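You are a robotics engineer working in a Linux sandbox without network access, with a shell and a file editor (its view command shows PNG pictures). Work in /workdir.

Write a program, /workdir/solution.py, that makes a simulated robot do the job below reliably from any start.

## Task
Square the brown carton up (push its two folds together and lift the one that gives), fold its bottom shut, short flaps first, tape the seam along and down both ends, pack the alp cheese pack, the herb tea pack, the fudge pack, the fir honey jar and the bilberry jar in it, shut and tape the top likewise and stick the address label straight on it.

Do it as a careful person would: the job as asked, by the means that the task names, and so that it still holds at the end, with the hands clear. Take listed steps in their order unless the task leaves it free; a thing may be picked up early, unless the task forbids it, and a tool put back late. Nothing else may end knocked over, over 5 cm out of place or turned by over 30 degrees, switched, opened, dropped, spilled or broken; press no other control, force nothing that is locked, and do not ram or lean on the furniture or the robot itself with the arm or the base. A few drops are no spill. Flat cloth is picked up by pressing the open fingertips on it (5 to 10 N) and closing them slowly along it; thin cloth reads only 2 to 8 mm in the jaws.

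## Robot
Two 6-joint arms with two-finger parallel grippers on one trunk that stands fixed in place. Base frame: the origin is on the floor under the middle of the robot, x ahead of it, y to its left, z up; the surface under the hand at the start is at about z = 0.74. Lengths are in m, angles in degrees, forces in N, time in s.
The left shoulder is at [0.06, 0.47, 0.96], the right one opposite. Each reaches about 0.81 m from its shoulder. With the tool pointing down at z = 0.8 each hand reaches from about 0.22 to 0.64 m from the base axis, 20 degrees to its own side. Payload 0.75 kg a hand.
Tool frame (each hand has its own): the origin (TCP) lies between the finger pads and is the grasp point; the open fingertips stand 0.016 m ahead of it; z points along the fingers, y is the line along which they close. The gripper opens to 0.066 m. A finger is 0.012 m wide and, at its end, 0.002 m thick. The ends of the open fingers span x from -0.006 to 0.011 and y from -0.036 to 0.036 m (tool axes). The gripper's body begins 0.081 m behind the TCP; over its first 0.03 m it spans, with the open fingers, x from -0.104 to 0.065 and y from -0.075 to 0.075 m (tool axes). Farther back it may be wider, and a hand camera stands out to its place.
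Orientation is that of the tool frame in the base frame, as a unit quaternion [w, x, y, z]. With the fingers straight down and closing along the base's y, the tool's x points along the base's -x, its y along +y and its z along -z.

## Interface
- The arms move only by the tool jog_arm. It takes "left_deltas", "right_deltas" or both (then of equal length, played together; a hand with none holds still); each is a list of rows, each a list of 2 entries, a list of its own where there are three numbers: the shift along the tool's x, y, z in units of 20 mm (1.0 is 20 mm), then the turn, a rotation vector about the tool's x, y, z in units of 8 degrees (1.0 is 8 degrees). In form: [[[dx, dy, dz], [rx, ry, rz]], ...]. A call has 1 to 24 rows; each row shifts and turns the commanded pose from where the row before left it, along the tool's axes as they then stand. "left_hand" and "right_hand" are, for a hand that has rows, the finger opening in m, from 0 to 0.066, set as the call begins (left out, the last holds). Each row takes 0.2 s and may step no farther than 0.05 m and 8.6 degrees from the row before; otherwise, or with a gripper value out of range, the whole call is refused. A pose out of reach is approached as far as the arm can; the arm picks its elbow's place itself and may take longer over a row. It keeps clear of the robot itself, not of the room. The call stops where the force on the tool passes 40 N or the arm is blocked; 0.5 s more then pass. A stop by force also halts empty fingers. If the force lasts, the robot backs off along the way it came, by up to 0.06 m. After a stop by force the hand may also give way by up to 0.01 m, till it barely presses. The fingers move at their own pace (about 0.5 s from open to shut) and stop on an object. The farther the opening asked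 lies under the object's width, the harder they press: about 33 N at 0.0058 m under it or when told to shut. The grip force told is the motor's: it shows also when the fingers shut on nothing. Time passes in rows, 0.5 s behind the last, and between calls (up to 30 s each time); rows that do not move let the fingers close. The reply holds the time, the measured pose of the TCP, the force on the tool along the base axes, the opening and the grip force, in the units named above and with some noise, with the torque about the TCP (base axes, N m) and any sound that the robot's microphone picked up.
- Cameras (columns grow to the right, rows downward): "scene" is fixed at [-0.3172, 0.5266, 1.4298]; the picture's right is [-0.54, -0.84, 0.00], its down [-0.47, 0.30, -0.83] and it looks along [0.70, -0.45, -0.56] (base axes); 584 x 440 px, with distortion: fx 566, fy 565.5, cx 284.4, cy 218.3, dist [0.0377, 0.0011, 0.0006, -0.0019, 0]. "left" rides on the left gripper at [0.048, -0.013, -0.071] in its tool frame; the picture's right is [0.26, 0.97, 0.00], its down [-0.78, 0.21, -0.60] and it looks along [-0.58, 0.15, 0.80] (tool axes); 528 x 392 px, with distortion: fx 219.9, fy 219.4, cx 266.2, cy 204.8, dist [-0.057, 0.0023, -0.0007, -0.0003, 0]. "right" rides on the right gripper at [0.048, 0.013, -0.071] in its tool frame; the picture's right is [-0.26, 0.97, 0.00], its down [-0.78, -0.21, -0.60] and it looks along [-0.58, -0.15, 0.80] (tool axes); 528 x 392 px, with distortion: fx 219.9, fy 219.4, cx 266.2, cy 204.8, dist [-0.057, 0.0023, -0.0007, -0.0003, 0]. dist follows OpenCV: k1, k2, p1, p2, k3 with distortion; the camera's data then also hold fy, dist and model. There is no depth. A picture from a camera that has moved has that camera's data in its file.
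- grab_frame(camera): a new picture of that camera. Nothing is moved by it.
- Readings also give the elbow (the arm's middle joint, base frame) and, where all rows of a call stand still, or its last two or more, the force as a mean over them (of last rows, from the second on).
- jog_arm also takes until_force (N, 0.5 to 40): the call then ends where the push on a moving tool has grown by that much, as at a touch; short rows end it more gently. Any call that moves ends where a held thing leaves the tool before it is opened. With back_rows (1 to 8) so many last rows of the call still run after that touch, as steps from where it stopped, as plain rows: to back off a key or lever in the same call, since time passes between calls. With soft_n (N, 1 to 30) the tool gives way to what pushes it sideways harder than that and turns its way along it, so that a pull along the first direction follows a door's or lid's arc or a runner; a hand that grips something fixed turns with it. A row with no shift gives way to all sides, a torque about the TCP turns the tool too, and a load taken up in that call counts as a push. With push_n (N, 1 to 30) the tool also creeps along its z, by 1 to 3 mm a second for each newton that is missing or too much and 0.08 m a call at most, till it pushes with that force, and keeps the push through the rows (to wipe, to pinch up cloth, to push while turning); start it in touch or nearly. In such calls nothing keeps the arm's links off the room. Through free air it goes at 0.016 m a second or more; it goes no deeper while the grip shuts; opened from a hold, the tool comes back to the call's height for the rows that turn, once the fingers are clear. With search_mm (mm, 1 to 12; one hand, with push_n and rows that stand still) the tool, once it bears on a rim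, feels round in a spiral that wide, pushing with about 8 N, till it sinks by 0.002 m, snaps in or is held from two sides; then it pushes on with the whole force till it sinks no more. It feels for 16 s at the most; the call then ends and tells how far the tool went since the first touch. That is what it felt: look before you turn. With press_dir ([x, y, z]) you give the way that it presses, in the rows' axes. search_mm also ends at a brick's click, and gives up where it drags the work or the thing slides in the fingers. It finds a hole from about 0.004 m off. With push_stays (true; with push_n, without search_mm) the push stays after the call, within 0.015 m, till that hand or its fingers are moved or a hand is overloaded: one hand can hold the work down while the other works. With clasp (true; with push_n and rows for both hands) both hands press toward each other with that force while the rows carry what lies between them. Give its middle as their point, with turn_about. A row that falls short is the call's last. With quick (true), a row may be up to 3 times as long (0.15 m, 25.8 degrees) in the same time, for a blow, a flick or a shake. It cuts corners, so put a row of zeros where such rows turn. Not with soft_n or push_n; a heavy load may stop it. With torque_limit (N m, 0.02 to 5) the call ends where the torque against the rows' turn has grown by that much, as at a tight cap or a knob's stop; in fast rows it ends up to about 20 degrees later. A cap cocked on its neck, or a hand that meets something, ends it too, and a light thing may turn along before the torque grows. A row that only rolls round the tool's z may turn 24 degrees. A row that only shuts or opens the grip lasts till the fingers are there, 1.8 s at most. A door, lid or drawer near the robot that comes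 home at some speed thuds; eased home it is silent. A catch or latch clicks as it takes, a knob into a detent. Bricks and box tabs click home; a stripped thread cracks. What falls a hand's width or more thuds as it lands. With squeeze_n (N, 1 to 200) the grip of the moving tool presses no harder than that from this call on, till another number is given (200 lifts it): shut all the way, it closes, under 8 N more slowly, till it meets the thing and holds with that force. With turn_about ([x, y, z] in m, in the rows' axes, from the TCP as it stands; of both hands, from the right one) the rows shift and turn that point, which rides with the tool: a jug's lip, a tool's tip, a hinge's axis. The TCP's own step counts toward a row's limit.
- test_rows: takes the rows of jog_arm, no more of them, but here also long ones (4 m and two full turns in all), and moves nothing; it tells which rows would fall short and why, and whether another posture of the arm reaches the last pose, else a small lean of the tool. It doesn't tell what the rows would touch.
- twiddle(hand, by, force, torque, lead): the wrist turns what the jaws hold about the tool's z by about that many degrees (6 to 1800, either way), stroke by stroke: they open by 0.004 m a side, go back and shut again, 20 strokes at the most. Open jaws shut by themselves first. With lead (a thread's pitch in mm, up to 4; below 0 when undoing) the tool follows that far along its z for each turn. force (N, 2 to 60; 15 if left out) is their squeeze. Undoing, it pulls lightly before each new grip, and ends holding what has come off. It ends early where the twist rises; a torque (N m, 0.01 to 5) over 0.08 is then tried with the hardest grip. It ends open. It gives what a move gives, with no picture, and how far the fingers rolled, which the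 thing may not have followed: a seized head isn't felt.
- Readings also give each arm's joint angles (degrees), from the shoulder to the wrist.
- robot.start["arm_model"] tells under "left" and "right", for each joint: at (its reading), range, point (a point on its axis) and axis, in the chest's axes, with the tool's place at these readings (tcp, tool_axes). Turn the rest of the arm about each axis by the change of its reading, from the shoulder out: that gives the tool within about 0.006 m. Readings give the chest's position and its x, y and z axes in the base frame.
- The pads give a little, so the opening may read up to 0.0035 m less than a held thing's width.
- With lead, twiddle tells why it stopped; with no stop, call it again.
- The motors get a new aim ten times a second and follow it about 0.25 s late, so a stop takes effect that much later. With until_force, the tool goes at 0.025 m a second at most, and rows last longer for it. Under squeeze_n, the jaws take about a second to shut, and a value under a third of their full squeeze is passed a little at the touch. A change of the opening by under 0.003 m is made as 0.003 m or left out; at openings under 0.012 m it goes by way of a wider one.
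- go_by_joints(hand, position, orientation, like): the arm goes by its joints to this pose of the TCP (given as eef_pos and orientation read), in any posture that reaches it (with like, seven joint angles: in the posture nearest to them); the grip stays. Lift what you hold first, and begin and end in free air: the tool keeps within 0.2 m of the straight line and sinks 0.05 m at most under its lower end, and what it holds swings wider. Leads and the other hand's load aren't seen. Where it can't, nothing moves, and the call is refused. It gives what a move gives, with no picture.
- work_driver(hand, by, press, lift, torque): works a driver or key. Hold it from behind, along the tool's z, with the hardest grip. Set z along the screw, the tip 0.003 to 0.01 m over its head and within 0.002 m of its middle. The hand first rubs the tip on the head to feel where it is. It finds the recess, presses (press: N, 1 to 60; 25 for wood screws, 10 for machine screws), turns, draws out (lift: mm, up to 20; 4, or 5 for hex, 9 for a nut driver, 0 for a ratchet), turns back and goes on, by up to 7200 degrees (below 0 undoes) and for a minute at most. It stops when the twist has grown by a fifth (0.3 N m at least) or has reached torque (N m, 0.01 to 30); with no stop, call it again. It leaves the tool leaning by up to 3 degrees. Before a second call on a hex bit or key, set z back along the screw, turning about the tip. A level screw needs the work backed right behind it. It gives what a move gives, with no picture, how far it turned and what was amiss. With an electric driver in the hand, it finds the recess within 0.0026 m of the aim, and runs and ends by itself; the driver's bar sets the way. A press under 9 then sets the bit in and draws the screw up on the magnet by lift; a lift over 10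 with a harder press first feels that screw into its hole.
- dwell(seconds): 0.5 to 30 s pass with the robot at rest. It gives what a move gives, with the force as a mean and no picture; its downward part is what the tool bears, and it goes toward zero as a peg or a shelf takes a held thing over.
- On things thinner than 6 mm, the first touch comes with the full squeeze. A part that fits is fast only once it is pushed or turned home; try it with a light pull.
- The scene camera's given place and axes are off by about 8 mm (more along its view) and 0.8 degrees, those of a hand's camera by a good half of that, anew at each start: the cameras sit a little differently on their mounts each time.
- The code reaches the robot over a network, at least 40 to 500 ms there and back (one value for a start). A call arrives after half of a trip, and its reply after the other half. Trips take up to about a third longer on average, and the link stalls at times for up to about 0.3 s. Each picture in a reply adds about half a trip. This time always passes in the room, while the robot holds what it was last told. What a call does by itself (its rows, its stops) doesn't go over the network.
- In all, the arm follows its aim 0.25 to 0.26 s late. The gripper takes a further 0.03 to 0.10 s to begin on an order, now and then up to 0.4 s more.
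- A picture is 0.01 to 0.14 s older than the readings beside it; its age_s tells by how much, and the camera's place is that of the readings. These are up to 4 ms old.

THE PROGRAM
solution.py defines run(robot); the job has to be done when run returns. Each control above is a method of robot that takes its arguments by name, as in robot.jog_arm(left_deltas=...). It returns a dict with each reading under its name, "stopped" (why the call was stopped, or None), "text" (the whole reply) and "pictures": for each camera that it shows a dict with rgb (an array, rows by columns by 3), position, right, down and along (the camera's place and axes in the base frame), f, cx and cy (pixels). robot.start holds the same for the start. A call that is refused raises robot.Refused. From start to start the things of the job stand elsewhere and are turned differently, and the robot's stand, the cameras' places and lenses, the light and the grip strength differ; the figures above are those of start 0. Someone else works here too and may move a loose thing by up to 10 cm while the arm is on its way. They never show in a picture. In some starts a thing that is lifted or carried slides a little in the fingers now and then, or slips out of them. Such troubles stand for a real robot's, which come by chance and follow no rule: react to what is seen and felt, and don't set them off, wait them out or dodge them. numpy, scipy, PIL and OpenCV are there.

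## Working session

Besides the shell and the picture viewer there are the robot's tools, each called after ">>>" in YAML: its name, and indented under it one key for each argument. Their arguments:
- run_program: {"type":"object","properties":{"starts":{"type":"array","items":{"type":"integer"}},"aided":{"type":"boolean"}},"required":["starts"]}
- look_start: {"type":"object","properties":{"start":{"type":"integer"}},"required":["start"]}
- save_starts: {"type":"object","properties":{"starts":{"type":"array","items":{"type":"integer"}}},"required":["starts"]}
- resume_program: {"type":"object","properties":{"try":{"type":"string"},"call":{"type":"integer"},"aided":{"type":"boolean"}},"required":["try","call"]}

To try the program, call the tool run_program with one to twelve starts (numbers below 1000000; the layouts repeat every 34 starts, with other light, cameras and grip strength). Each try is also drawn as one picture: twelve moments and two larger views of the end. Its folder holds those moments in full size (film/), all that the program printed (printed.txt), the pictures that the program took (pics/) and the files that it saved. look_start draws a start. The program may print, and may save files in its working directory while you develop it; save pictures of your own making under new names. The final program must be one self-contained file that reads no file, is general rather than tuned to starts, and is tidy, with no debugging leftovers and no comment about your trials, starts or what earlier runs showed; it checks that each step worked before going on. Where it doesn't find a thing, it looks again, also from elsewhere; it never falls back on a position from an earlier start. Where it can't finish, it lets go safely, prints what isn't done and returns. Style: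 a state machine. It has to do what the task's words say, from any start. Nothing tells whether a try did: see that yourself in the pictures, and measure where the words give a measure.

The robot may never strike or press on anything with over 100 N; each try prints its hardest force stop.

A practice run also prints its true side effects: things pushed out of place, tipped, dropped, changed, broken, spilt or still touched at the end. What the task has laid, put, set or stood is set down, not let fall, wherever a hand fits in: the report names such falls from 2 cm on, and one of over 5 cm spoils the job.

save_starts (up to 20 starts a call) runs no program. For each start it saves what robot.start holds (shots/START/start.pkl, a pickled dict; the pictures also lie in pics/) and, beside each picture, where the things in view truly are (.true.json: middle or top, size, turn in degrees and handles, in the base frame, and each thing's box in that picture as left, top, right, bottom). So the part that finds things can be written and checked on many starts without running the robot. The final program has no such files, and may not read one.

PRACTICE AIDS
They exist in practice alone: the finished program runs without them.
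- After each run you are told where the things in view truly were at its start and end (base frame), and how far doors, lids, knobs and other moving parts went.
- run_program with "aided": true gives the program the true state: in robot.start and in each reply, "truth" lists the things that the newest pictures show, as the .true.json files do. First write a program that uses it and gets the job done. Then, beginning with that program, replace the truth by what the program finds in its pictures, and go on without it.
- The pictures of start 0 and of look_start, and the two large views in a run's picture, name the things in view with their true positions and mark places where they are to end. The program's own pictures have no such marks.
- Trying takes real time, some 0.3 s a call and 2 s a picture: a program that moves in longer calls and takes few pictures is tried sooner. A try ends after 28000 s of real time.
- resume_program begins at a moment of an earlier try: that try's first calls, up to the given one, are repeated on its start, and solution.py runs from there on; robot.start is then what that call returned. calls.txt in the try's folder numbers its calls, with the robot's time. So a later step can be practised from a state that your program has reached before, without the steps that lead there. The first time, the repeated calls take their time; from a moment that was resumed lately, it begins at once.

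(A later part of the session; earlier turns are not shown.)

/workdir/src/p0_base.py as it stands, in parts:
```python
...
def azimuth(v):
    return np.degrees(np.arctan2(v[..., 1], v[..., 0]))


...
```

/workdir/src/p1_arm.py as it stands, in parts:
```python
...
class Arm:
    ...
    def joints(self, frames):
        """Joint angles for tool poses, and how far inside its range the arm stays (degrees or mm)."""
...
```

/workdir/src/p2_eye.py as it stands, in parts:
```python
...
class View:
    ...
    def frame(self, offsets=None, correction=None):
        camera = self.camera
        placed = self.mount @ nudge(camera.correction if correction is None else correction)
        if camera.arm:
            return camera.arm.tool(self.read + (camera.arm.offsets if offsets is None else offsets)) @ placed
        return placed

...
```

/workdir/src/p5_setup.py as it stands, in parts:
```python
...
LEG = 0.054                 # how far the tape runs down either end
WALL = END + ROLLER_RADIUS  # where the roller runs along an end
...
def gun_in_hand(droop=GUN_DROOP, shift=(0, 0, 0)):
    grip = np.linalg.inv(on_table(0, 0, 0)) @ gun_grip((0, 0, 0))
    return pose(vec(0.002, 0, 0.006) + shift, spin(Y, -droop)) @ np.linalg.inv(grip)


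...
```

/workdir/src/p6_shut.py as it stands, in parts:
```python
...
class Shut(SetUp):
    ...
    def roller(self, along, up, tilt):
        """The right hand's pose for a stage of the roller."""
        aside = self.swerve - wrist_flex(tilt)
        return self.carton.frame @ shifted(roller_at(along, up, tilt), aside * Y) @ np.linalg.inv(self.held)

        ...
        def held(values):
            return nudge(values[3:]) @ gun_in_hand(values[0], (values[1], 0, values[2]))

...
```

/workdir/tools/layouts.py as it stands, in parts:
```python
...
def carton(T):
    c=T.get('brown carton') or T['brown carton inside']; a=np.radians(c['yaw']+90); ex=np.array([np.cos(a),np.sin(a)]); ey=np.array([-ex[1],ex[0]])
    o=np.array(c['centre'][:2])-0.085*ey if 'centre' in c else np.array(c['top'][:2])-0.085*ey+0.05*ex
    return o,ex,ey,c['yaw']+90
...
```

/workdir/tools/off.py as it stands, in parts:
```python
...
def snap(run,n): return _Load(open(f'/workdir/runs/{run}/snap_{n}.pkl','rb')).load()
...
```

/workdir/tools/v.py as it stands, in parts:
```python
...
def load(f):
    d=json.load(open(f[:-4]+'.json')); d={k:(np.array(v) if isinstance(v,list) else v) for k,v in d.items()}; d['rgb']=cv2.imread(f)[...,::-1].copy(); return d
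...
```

```bash
cd /workdir; ls runs/070_start14/snap_3*; cat > tmp/h8.py <<'E'
exec(open('/workdir/tools/off.py').read())
import glob
n=sorted(int(f.split('_')[-1][:-4]) for f in glob.glob('/workdir/runs/070_start14/snap_3??.pkl'))[0]
j=snap('070_start14',n); print(j.swerve,j.carton.frame[:3,3],azimuth(j.carton.frame[:3,0]),j.right.offsets, j.held[:3,3], gun_in_hand()[:3,3])
for st in [(0.135,.012,58),(0.144,.012,58),(0.148,.012,58),(0.16,.012,58),(WALL,0,63),(WALL,-LEG,63)]:
    H=j.roller(*st); q,m=j.right.joints(H); print(np.round(st,3),H[:3,3],q.round(),round(m,1))
L=pickle.load(open('/workdir/runs/070_start14/log.pkl','rb'))
for e in L:
    if 316<=e['n']<=324: print(e['n'],e['right']['pos'],e['right']['q'],e['right']['aim'].round())
E
python3 tmp/h8.py
```

```text
runs/070_start14/snap_328.pkl
runs/070_start14/snap_37.pkl
-0.013865937625947032 [ 0.331 -0.005  0.882] 155.70638514787532 [-1.899 -0.067 -0.098  2.727  3.18  -1.269] [0.109 0.036 0.171] [0.115 0.034 0.168]
[ 0.135  0.012 58.   ] [0.083 0.133 1.086] [105.  49.  30. -66.  90.   9.] 3.1
[ 0.144  0.012 58.   ] [0.075 0.137 1.086] [106.  53.  22. -66.  92.   6.] -2.3
[ 0.148  0.012 58.   ] [0.071 0.139 1.086] [106.  57.  14. -66.  94.   3.] -4.8
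[ 0.16   0.012 58.   ] [0.06  0.144 1.086] [107.  59.  11. -66.  96.   2.] -12.2
[ 0.136  0.    63.   ] [0.075 0.144 1.06 ] [106.  55.  25. -69.  91.   8.] -0.6
[ 0.136 -0.054 63.   ] [0.075 0.144 1.006] [106.  54.  39. -70.  87.  19.] 12.3
316 [0.0567, 0.13, 1.0771] [108.4, 43.1, 0.0, 45.7, -70.1, 84.1, 17.6] [105.  48.  32. -65.  90.  10.]
318 [0.051, 0.1325, 1.0777] [108.9, 44.3, 0.0, 43.4, -70.1, 84.8, 17.1] [105.  49.  30. -66.  90.   9.]
320 [0.0463, 0.1337, 1.0764] [109.3, 45.3, 0.0, 41.9, -70.1, 85.4, 16.7] [106.  51.  27. -66.  91.   8.]
322 [0.0428, 0.1352, 1.0751] [109.6, 46.2, 0.0, 40.4, -69.8, 85.9, 16.5] [106.  53.  22. -66.  92.   6.]
324 [0.0424, 0.1351, 1.0735] [109.6, 46.3, 0.0, 40.2, -69.6, 85.9, 16.6] [106.  53.  22. -66.  92.   6.]
```

```bash
cd /workdir; wc -l src/*.py; cat src/p0_base.py src/p1_arm.py
```

```text
   108 src/dev.py
   119 src/p0_base.py
   370 src/p1_arm.py
   328 src/p2_eye.py
   244 src/p3_things.py
   242 src/p4_cell.py
   398 src/p5_setup.py
   267 src/p6_shut.py
   281 src/p7_pack.py
   133 src/p8_label.py
    88 src/p9_job.py
   241 src/xlib.py
  2819 total
"""Sets up a carton, packs it, tapes it shut and labels it, with two arms and their cameras.

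Lengths are in m, angles in degrees, forces in N. Poses are 4 x 4 matrices in the base frame.
"""
import itertools
from collections import Counter
from contextlib import suppress
from dataclasses import dataclass, field, replace

import cv2
import numpy as np
from scipy.ndimage import map_coordinates
from scipy.spatial.transform import Rotation

X, Y, Z = np.eye(3)
TABLE = 0.74


class Trouble(Exception):
    """A step did not go as it should. then names the state to go back to, unless that is the same one."""

    def __init__(self, message, then=None):
        super().__init__(message)
        self.then = then


# ---------------------------------------------------------------- geometry

def vec(*values):
    return np.array(values, float)


def unit(v):
    return v / np.linalg.norm(v, axis=-1, keepdims=True)


def sin(degrees):
    return np.sin(np.radians(degrees))


def cos(degrees):
    return np.cos(np.radians(degrees))


def wrap(degrees, period=360):
    return (degrees + period / 2) % period - period / 2


def azimuth(v):
    return np.degrees(np.arctan2(v[..., 1], v[..., 0]))


def heading(degrees):
    return vec(cos(degrees), sin(degrees), 0)


def spin(axis, degrees):
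    """The rotation about an axis, or one for each of several angles."""
    return Rotation.from_rotvec(np.multiply.outer(np.radians(degrees), unit(axis))).as_matrix()


def rotation(rotation_vector):
    return Rotation.from_rotvec(rotation_vector, degrees=True).as_matrix()


def turn_between(a, b):
    """The rotation vector from pose a to pose b, in the axes of a."""
    relative = np.swapaxes(a[..., :3, :3], -1, -2) @ b[..., :3, :3]
    return Rotation.from_matrix(relative).as_rotvec(degrees=True)


def axes_from(z, y):
    """Axes with the given z, and y as near to the given one as it can be."""
    z = unit(z)
    y = unit(y - z * (y @ z))
    return np.column_stack([np.cross(y, z), y, z])


def pose(position=(0, 0, 0), axes=np.eye(3)):
    matrix = np.zeros(np.shape(axes)[:-2] + (4, 4))
    matrix[..., :3, :3], matrix[..., :3, 3], matrix[..., 3, 3] = axes, position, 1
    return matrix


def shifted(frame, shift):
    return pose(shift) @ frame


def carry(frame, points):
    """Points given in a frame, in that frame's parent."""
    return np.asarray(points, float) @ frame[:3, :3].T + frame[:3, 3]


def within(frame, points):
    """Points given in a frame's parent, in that frame."""
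    return (np.asarray(points, float) - frame[:3, 3]) @ frame[:3, :3]


def between(a, b, shares):
    """The poses at these shares of the straight way from a to b."""
    shares = np.asarray(shares, float)[:, None]
    return pose(a[:3, 3] + shares * (b[:3, 3] - a[:3, 3]), a[:3, :3] @ rotation(shares * turn_between(a, b)))


@dataclass
class Block:
    """A cuboid that the arms have to keep clear of."""
    frame: np.ndarray
    half: np.ndarray

    @classmethod
    def spanning(cls, low, high, frame=np.eye(4)):
        low, high = vec(*low), vec(*high)
        return cls(frame @ pose((low + high) / 2), (high - low) / 2)

    def distance(self, points):
        beyond = np.abs(within(self.frame, points)) - self.half
        return np.linalg.norm(np.maximum(beyond, 0), axis=-1) + np.minimum(beyond.max(-1), 0)


# ---------------------------------------------------------------- the arms

UPPER_ARM, FOREARM, HAND, ELBOW_BEND = 0.30594, 0.3, 0.2, 11.31
WRIST_REACH = 0.601
# The wrist stays bent to one side, because rows can't pass through its straight position.
JOINT_LOW = vec(-168, -98, 8, -168, 10, -168)
JOINT_HIGH = vec(168, 66, 172, 168, 121, 168)
JOINT_LEVER = np.radians(vec(0.5, 0.5, 0.4, 0.2, 0.2, 0.12))
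JOINT_FRICTION = vec(0.1, 0.95, 0.48, 0.15, 0.15, 0.1)
JOINT_STIFFNESS = vec(160, 170, 150, 70, 45, 6)
FINGERTIP = 0.016
OPEN = 0.066
DOWN = axes_from(-Z, Y)
FINGER_RINGS = vec(0.001, 0.011, 0.023, 0.038, 0.055, 0.075)
TIP_BALLS = 12
HAND_BALLS = np.array([(0, y, -0.092, 0.02) for y in (-0.058, -0.03, 0, 0.03, 0.058)]
                      + [(0.05, y, -0.086, 0.017) for y in (-0.012, 0.012)]
                      + [(-0.082, 0, -0.12, 0.03), (-0.04, 0, -0.125, 0.026)]
                      + [(0, 0, z, 0.036) for z in (-0.128, -0.165, -0.2)])
NO_LOAD = np.zeros((0, 4))
ROBOT_BLOCKS = [Block.spanning((-0.3, -0.64, 0.6), (0.18, 0.64, 0.83)),
                Block.spanning((-0.26, -0.06, 0.8), (-0.14, 0.06, 1.8))]


def at_tip(point, axes):
    """The tool pose with the fingertips at a point."""
    return pose(point - FINGERTIP * axes[:, 2], axes)


def leaning(degrees, toward):
    """Tool axes, pointing down but for a lean toward an azimuth, the jaws closing in the plane of the lean."""
    return spin(Z, toward + 90) @ spin(X, degrees) @ DOWN


def rolled(frame):
    """The same grip with the two fingers swapped."""
    return frame @ pose(axes=spin(Z, 180))


class Arm:
    """One arm: its kinematics, its shape and what it was last told."""

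    def __init__(self, name):
        self.name = name
        self.mirror = -1 if name == "left" else 1
        self.shoulder = vec(0.06, -0.47 * self.mirror, 0.96)
        self.offsets = np.zeros(6)      # true joint angles less their readings
        self.read = np.zeros(6)         # the joint angles that the motors report
        self.aim = np.zeros(6)          # the true joint angles wanted
        self.sent = np.zeros(6)         # the command that is to bring them about
        self.drift = np.zeros(6)        # the way that each joint last moved
        self.push = np.zeros(3)         # the force that the hand is to exert
        self.push_point = FINGERTIP * Z
        self.gap = OPEN
        self.hold()

    def hold(self, frame=pose(axes=DOWN), balls=NO_LOAD, weight=0.0, max_tilt=120):
        """Notes what the hand holds: its frame in the tool's, balls round it, its weight and how far its z may tip."""
        self.load = np.c_[carry(frame, balls[:, :3]), balls[:, 3]]
        self.weight, self.upward, self.max_tilt = weight, frame[:3, 2], max_tilt

    def chain(self, q):
        """The elbow, the wrist, and the axes of the base, the forearm and the tool."""
        base = spin(Z, self.mirror * q[..., 0])
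        elbow = self.shoulder + UPPER_ARM * (base @ spin(Y, q[..., 1] + ELBOW_BEND))[..., 2]
        fore = base @ spin(Y, q[..., 1] + q[..., 2])
        tool = fore @ spin(Z, self.mirror * q[..., 3]) @ spin(Y, q[..., 4]) @ spin(Z, self.mirror * q[..., 5])
        return elbow, elbow + FOREARM * fore[..., 2], base, fore, tool

    def tool(self, q):
        _, wrist, _, _, axes = self.chain(q)
        return pose(wrist + HAND * axes[..., 2], axes)

    def joints(self, frames):
        """Joint angles for tool poses, and how far inside its range the arm stays (degrees or mm)."""
        frames = np.asarray(frames)
        span = frames[..., :3, 3] - HAND * frames[..., :3, 2] - self.shoulder
        reach = np.linalg.norm(span, axis=-1)
        fold = np.degrees(np.arccos(np.clip(
            (reach ** 2 - UPPER_ARM ** 2 - FOREARM ** 2) / (2 * UPPER_ARM * FOREARM), -1, 1)))
        upper = np.degrees(np.arccos(span[..., 2] / reach)
                           - np.arctan2(FOREARM * sin(fold), UPPER_ARM + FOREARM * cos(fold)))
        m = np.swapaxes(spin(Z, azimuth(span)) @ spin(Y, upper + fold), -1, -2) @ frames[..., :3, :3]
        q = np.stack([self.mirror * azimuth(span), upper - ELBOW_BEND, fold + ELBOW_BEND,
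                      self.mirror * azimuth(m[..., :, 2]), np.degrees(np.arccos(np.clip(m[..., 2, 2], -1, 1))),
                      self.mirror * np.degrees(np.arctan2(m[..., 2, 1], -m[..., 2, 0]))], -1)
        return q, np.minimum(np.minimum(q - JOINT_LOW, JOINT_HIGH - q).min(-1), 1000 * (WRIST_REACH - reach))

    def give(self, q, force):
        """How far the joints yield when the hand exerts a force."""
        elbow, wrist, base, fore, tool = self.chain(q)
        point = wrist + tool @ (HAND * Z + self.push_point)
        axes = [self.mirror * Z, base[:, 1], base[:, 1], self.mirror * fore[:, 2],
                (fore @ spin(Z, self.mirror * q[3]))[:, 1], self.mirror * tool[:, 2]]
        pivots = np.array([self.shoulder, self.shoulder, elbow, wrist, wrist, wrist])
        return np.degrees(np.cross(axes, point - pivots) @ force / JOINT_STIFFNESS)

    def hand_balls(self, gap, load):
        """Balls (x, y, z, radius) that fill the hand and its load, in the tool frame, fingertips first."""
        radius = np.minimum(0.001 + 0.195 * FINGER_RINGS, 0.012)
        width = np.minimum(0.006 + 0.39 * FINGER_RINGS, 0.03) - radius
        fingers = [(a * w, b * (gap / 2 + r), FINGERTIP - d, r)
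                   for d, r, w in zip(FINGER_RINGS, radius, width) for a in (-1, 1) for b in (-1, 1)]
        return np.vstack([fingers, HAND_BALLS, load])

    def balls(self, q, gap=None, load=None):
        """Centres and radii of balls that fill the arm, for each row of joint angles. The upper arm's come last."""
        hand = self.hand_balls(self.gap if gap is None else gap, self.load if load is None else load)
        elbow, wrist, _, _, tool = self.chain(np.atleast_2d(q))
        centres = [wrist[:, None] + (hand[:, :3] + HAND * Z) @ np.swapaxes(tool, 1, 2),
                   wrist[:, None] + vec(0.15, 0.3, 0.45, 0.6, 0.8)[:, None] * (elbow - wrist)[:, None],
                   elbow[:, None] + vec(0, 0.25, 0.5, 0.75, 1)[:, None] * (self.shoulder - elbow)[:, None],
                   np.broadcast_to(self.shoulder - 0.08 * Z, (len(tool), 1, 3))]
        return np.concatenate(centres, 1), np.r_[hand[:, 3], [0.038] * 5, 0.055, 0.045, 0.045, 0.045, 0.07, 0.09]

    def apart(self, q, other, gap=None):
        """The room left to the balls of the other arm, for each row of joint angles."""
        centres, radii = self.balls(q, gap)
        distances = np.linalg.norm(centres[:, :, None] - other[0][:, None], axis=-1)
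        return (distances - radii[:, None] - other[1]).min((1, 2)) - 0.008

    def clearance(self, q, blocks, other=None, gap=None, touching=False):
        """The least room round the arm for each row of joint angles.

        other holds the balls of the other arm. With touching, the fingertips and the load don't count.
        """
        centres, radii = self.balls(q, gap)
        moving = np.arange(len(radii) - 6)
        if touching:
            moving = np.r_[TIP_BALLS:len(moving) - 5 - len(self.load), moving[-5:]]
        points, sizes = centres[:, moving], radii[moving]
        room = [(block.distance(points) - sizes).min(1) for block in blocks + ROBOT_BLOCKS]
        room.append((points[..., 2] - TABLE - sizes).min(1))
        own = np.linalg.norm(points[:, :-5, None] - centres[:, None, -5:], axis=-1)
        room.append((own - sizes[:-5, None] - radii[-5:]).min((1, 2)))
        if other is not None:
            room.append(self.apart(q, other, gap))
        return np.min(room, 0)

    @property
    def where(self):
        """The tool's pose as measured."""
        return self.tool(self.read + self.offsets)

    @property
    def target(self):
        return self.tool(self.aim)

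    @property
    def tip(self):
        return carry(self.where, FINGERTIP * Z)


def joint_line(points, spacing):
    """Evenly spaced joint angles along a chain of joint angles, both ends included."""
    points = np.array(points)
    along = np.r_[0, np.cumsum(np.linalg.norm(np.diff(points, axis=0) * JOINT_LEVER, axis=1) + 1e-9)]
    marks = np.linspace(0, along[-1], int(along[-1] / spacing) + 2)
    return np.column_stack([np.interp(marks, along, joint) for joint in points.T])


def find_route(arm, goal, blocks, other, gap):
    """A chain of joint angles from the arm's aim to a goal that keeps clear of everything, or None."""
    ends = np.array([arm.aim, goal])
    end_room = arm.clearance(ends, blocks, other, gap) - 0.003
    rng = np.random.default_rng(0)

    def clear(a, b):
        line = joint_line([a, b], 0.015)
        from_ends = np.linalg.norm((line[:, None] - ends) * JOINT_LEVER, axis=-1)
        wanted = np.minimum((end_room + 0.12 * from_ends).min(1), 0.022)
        return (np.all(arm.tool(line)[:, 2, :3] @ arm.upward > cos(arm.max_tilt))
                and np.all(arm.clearance(line, blocks, other, gap) > wanted))

    def length(chain):
        return np.linalg.norm(np.diff(chain, axis=0) * JOINT_LEVER, axis=1).sum()

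    def shortened(chain):
        for _ in range(60):
            marks = joint_line(chain, 0.03)
            i, j = np.sort(rng.choice(len(marks), 2, replace=False))
            along = np.array([length(chain[:k + 1]) for k in range(len(chain))]) / length(chain) * (len(marks) - 1)
            shorter = np.vstack([chain[along < i], marks[[i, j]], chain[along > j + 1e-6]])
            if length(shorter) < length(chain) - 0.01 and clear(marks[i], marks[j]):
                chain = shorter
        return chain

    if clear(*ends):
        return ends
    trees = [[ends[:1]], [ends[1:]]]
    for k in range(1200):
        grown, opposite = trees[k % 2], trees[1 - k % 2]
        if k < 12:
            sample = arm.joints(shifted(arm.tool(ends[k % 2]), 0.04 * (1 + k // 2) * Z))[0]
        else:
            sample = ends[0] + rng.uniform(-0.2, 1.2, 6) * (ends[1] - ends[0]) + rng.normal(0, 30, 6)
        sample = np.clip(sample, JOINT_LOW + 3, JOINT_HIGH - 3)
        branch = min(grown, key=lambda chain: length([chain[-1], sample]))
        node = branch[-1] + (sample - branch[-1]) * min(1, rng.uniform(0.04, 0.3) / length([branch[-1], sample]))
        if not clear(branch[-1], node):
            continue
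        grown.append(np.vstack([branch, node]))
        for meeting in sorted(opposite, key=lambda chain: length([chain[-1], node]))[:2]:
            if clear(node, meeting[-1]):
                chain = np.vstack([grown[-1], meeting[::-1]])
                return shortened(chain[::-1] if k % 2 else chain)
    return None


class Body:
    """Moves the two arms and keeps their readings."""

    def __init__(self, robot):
        self.robot = robot
        self.left, self.right = self.arms = Arm("left"), Arm("right")
        self.sounds = []
        self.note(robot.start)
        for arm in self.arms:
            self.adopt(arm)

    def other(self, arm):
        return self.right if arm is self.left else self.left

    def note(self, reply):
        self.reply = reply
        if reply.get("heard"):
            self.sounds.append(str(reply["heard"]))
        for arm in self.arms:
            w, x, y, z = reply[arm.name + "_orientation"]
            frame = pose(reply[arm.name + "_eef_pos"], Rotation.from_quat([x, y, z, w]).as_matrix())
            arm.read = arm.joints(frame)[0]

    @staticmethod
    def adopt(arm):
        """Takes the measured pose as the commanded one, as the robot does after a stop."""
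        arm.sent, arm.aim = arm.read.copy(), arm.read + arm.offsets
        arm.drift, arm.push = np.zeros(6), np.zeros(3)

    def opening(self, arm):
        return self.reply[arm.name + "_finger_gap"]

    def force(self, arm):
        return vec(*self.reply[arm.name + "_contact_force"])

    def play(self, tracks, rest=1, push=None, gaps=None, **options):
        """Follows rows of joint angles, leading the soft joints by their friction and by the push wanted."""
        count = len(next(iter(tracks.values())))
        states = {}
        for arm, track in tracks.items():
            force = vec(*(push or {}).get(arm, arm.push))
            aim, drift, rows = arm.aim, arm.drift, [np.r_[arm.sent, arm.aim, arm.drift, arm.push]]
            for k, q in enumerate(track, 1):
                now = arm.push + (force - arm.push) * k / count
                drift, aim = np.clip(drift + (q - aim) / 0.15, -1, 1), q
                rows.append(np.r_[q - arm.offsets + JOINT_FRICTION * drift + arm.give(q, now + arm.weight * Z), q, drift, now])
            states[arm] = np.array(rows)
        parts = np.ones(count)
        for arm, rows in states.items():
            frames = arm.tool(rows[:, :6])
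            parts = np.maximum.reduce([parts, np.linalg.norm(np.diff(frames[:, :3, 3], axis=0), axis=1) / 0.042,
                                       np.linalg.norm(turn_between(frames[:-1], frames[1:]), axis=1) / 7.8])
        marks = np.r_[0, np.concatenate([k + np.arange(1, n + 1) / n for k, n in enumerate(np.ceil(parts))]),
                      [count] * rest]
        for arm, rows in states.items():
            states[arm] = np.column_stack([np.interp(marks, np.arange(count + 1), column) for column in rows.T])
        for arm, gap in (gaps or {}).items():
            options[arm.name + "_hand"] = arm.gap = float(gap)
        for first in range(0, len(marks) - 1, 24):
            self.send({arm: rows[first:first + 25] for arm, rows in states.items()}, options)

    def send(self, states, options):
        deltas = {}
        for arm, rows in states.items():
            frames = arm.tool(rows[:, :6])
            shifts = np.einsum("nij,ni->nj", frames[:-1, :3, :3], np.diff(frames[:, :3, 3], axis=0))
            turns = turn_between(frames[:-1], frames[1:])
            deltas[arm.name + "_deltas"] = np.stack([shifts / 0.02, turns / 8], 1).tolist()
            arm.sent, arm.aim, arm.drift, arm.push = np.split(rows[-1], [6, 12, 18])
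        self.note(self.robot.jog_arm(**deltas, **options))
        short = any("out of reach" in key for key in self.reply)
        if short or self.reply["stopped"]:
            for arm in states:
                self.adopt(arm)
            raise Trouble("a pose was out of reach" if short else f"the arm stopped: {self.reply['stopped']}")

    def move(self, ways, step=0.025, turn=6.0, rows=1, **options):
        """Goes in straight lines through one or more tool poses for each arm, the arms in step."""
        ways = {arm: np.concatenate([[arm.target], np.reshape(way, (-1, 4, 4))]) for arm, way in ways.items()}
        counts = rows
        for way in ways.values():
            counts = np.maximum(counts, np.maximum(np.linalg.norm(np.diff(way[:, :3, 3], axis=0), axis=1) / step,
                                                   np.linalg.norm(turn_between(way[:-1], way[1:]), axis=1) / turn))
        counts = np.ceil(counts - 1e-6)
        tracks = {}
        for arm, way in ways.items():
            frames = np.concatenate([between(a, b, np.arange(1, n + 1) / n) for a, b, n in zip(way, way[1:], counts)])
            tracks[arm], margins = arm.joints(frames)
            jumps = np.abs(np.diff(np.vstack([arm.aim, tracks[arm]]), axis=0))
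            if margins.min() < min(-3, arm.joints(way[0])[1] - 1) or jumps.max() > 60:
                raise Trouble(f"the {arm.name} arm can't follow its way")
        self.play(tracks, **options)

    def stay(self, *arms, **options):
        self.move({arm: arm.target for arm in arms}, **options)

    def grip(self, arm, gap, **options):
        self.stay(arm, gaps={arm: gap}, rest=4, **options)

    def feel(self, directions, limit, stride=0.004):
        """Moves hands on till each meets something, and leaves them just touching. Tells how far each went."""
        def resistance(arm):
            return (1500 * (arm.target - arm.where)[:3, 3] - self.force(arm)) @ directions[arm]

        starts = {arm: arm.target for arm in directions}
        idle = {arm: np.clip(resistance(arm), 0, 7) for arm in directions}
        for _ in range(int(limit / stride) + 3):
            free = [arm for arm in directions if resistance(arm) < idle[arm] + 12]
            if not free:
                break
            self.move({arm: shifted(arm.target, stride * directions[arm]) for arm in free})
        else:
            raise Trouble("a hand did not meet what it felt for")
        gone = {arm: ((arm.where - starts[arm])[:3, 3] @ way) * way for arm, way in directions.items()}
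        self.move({arm: shifted(starts[arm], gone[arm]) for arm in directions}, rest=0)
        return gone

    def settle(self, *arms):
        """In free air, learns how far each arm sags under its command, to make up for it from now on."""
        for arm in arms:
            arm.sent = arm.sent + 0.7 * np.clip(arm.read + arm.offsets - arm.aim, -3, 3)

    def trim(self, *arms, tolerance=0.0015):
        """In free air, moves the hands on till they are measured where they were told to go."""
        for _ in range(2):
            goals = {arm: arm.target for arm in arms if np.linalg.norm(
                carry(arm.where, arm.push_point) - carry(arm.target, arm.push_point)) > tolerance}
            for arm in goals:
                error = np.clip(arm.read + arm.offsets - arm.aim, -4, 4)
                arm.aim, arm.sent = arm.aim + error, arm.sent + error
            if goals:
                self.move(goals, rest=1)

    def travel(self, goals, blocks, gaps=None):
        """Takes the arms to tool poses (or joint angles) by routes that keep clear of the blocks and each other."""
        goals = {arm: goal if goal.ndim == 1 else arm.joints(goal)[0] for arm, goal in goals.items()}
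        gaps = gaps or {}
        if any(arm.joints(arm.tool(q))[1] < -3 or q[2] < 16 for arm, q in goals.items()):
            raise Trouble("a goal is out of reach")
        for order in itertools.permutations(goals):
            routes, standing = {}, {arm: arm.aim for arm in self.arms}
            for arm in order:
                other = self.other(arm)
                route = find_route(arm, goals[arm], blocks, other.balls(standing[other]), gaps.get(arm))
                if route is None:
                    break
                routes[arm], standing[arm] = route, goals[arm]
            else:
                break
        else:
            raise Trouble("no clear route")
        lines = {arm: joint_line(route, 0.035) for arm, route in routes.items()}
        count = max(map(len, lines.values()))
        even = {arm: line[np.minimum(np.arange(count), len(line) - 1)] for arm, line in lines.items()}
        together = len(even) == 1 or self.left.apart(even[self.left], self.right.balls(even[self.right])).min() > 0.025
        for batch in [even] if together else [{arm: line} for arm, line in lines.items()]:
            self.play({arm: line[1:] for arm, line in batch.items()}, rest=2,
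                      push={arm: np.zeros(3) for arm in batch}, gaps={arm: gaps[arm] for arm in batch if arm in gaps})
            self.settle(*batch)
```

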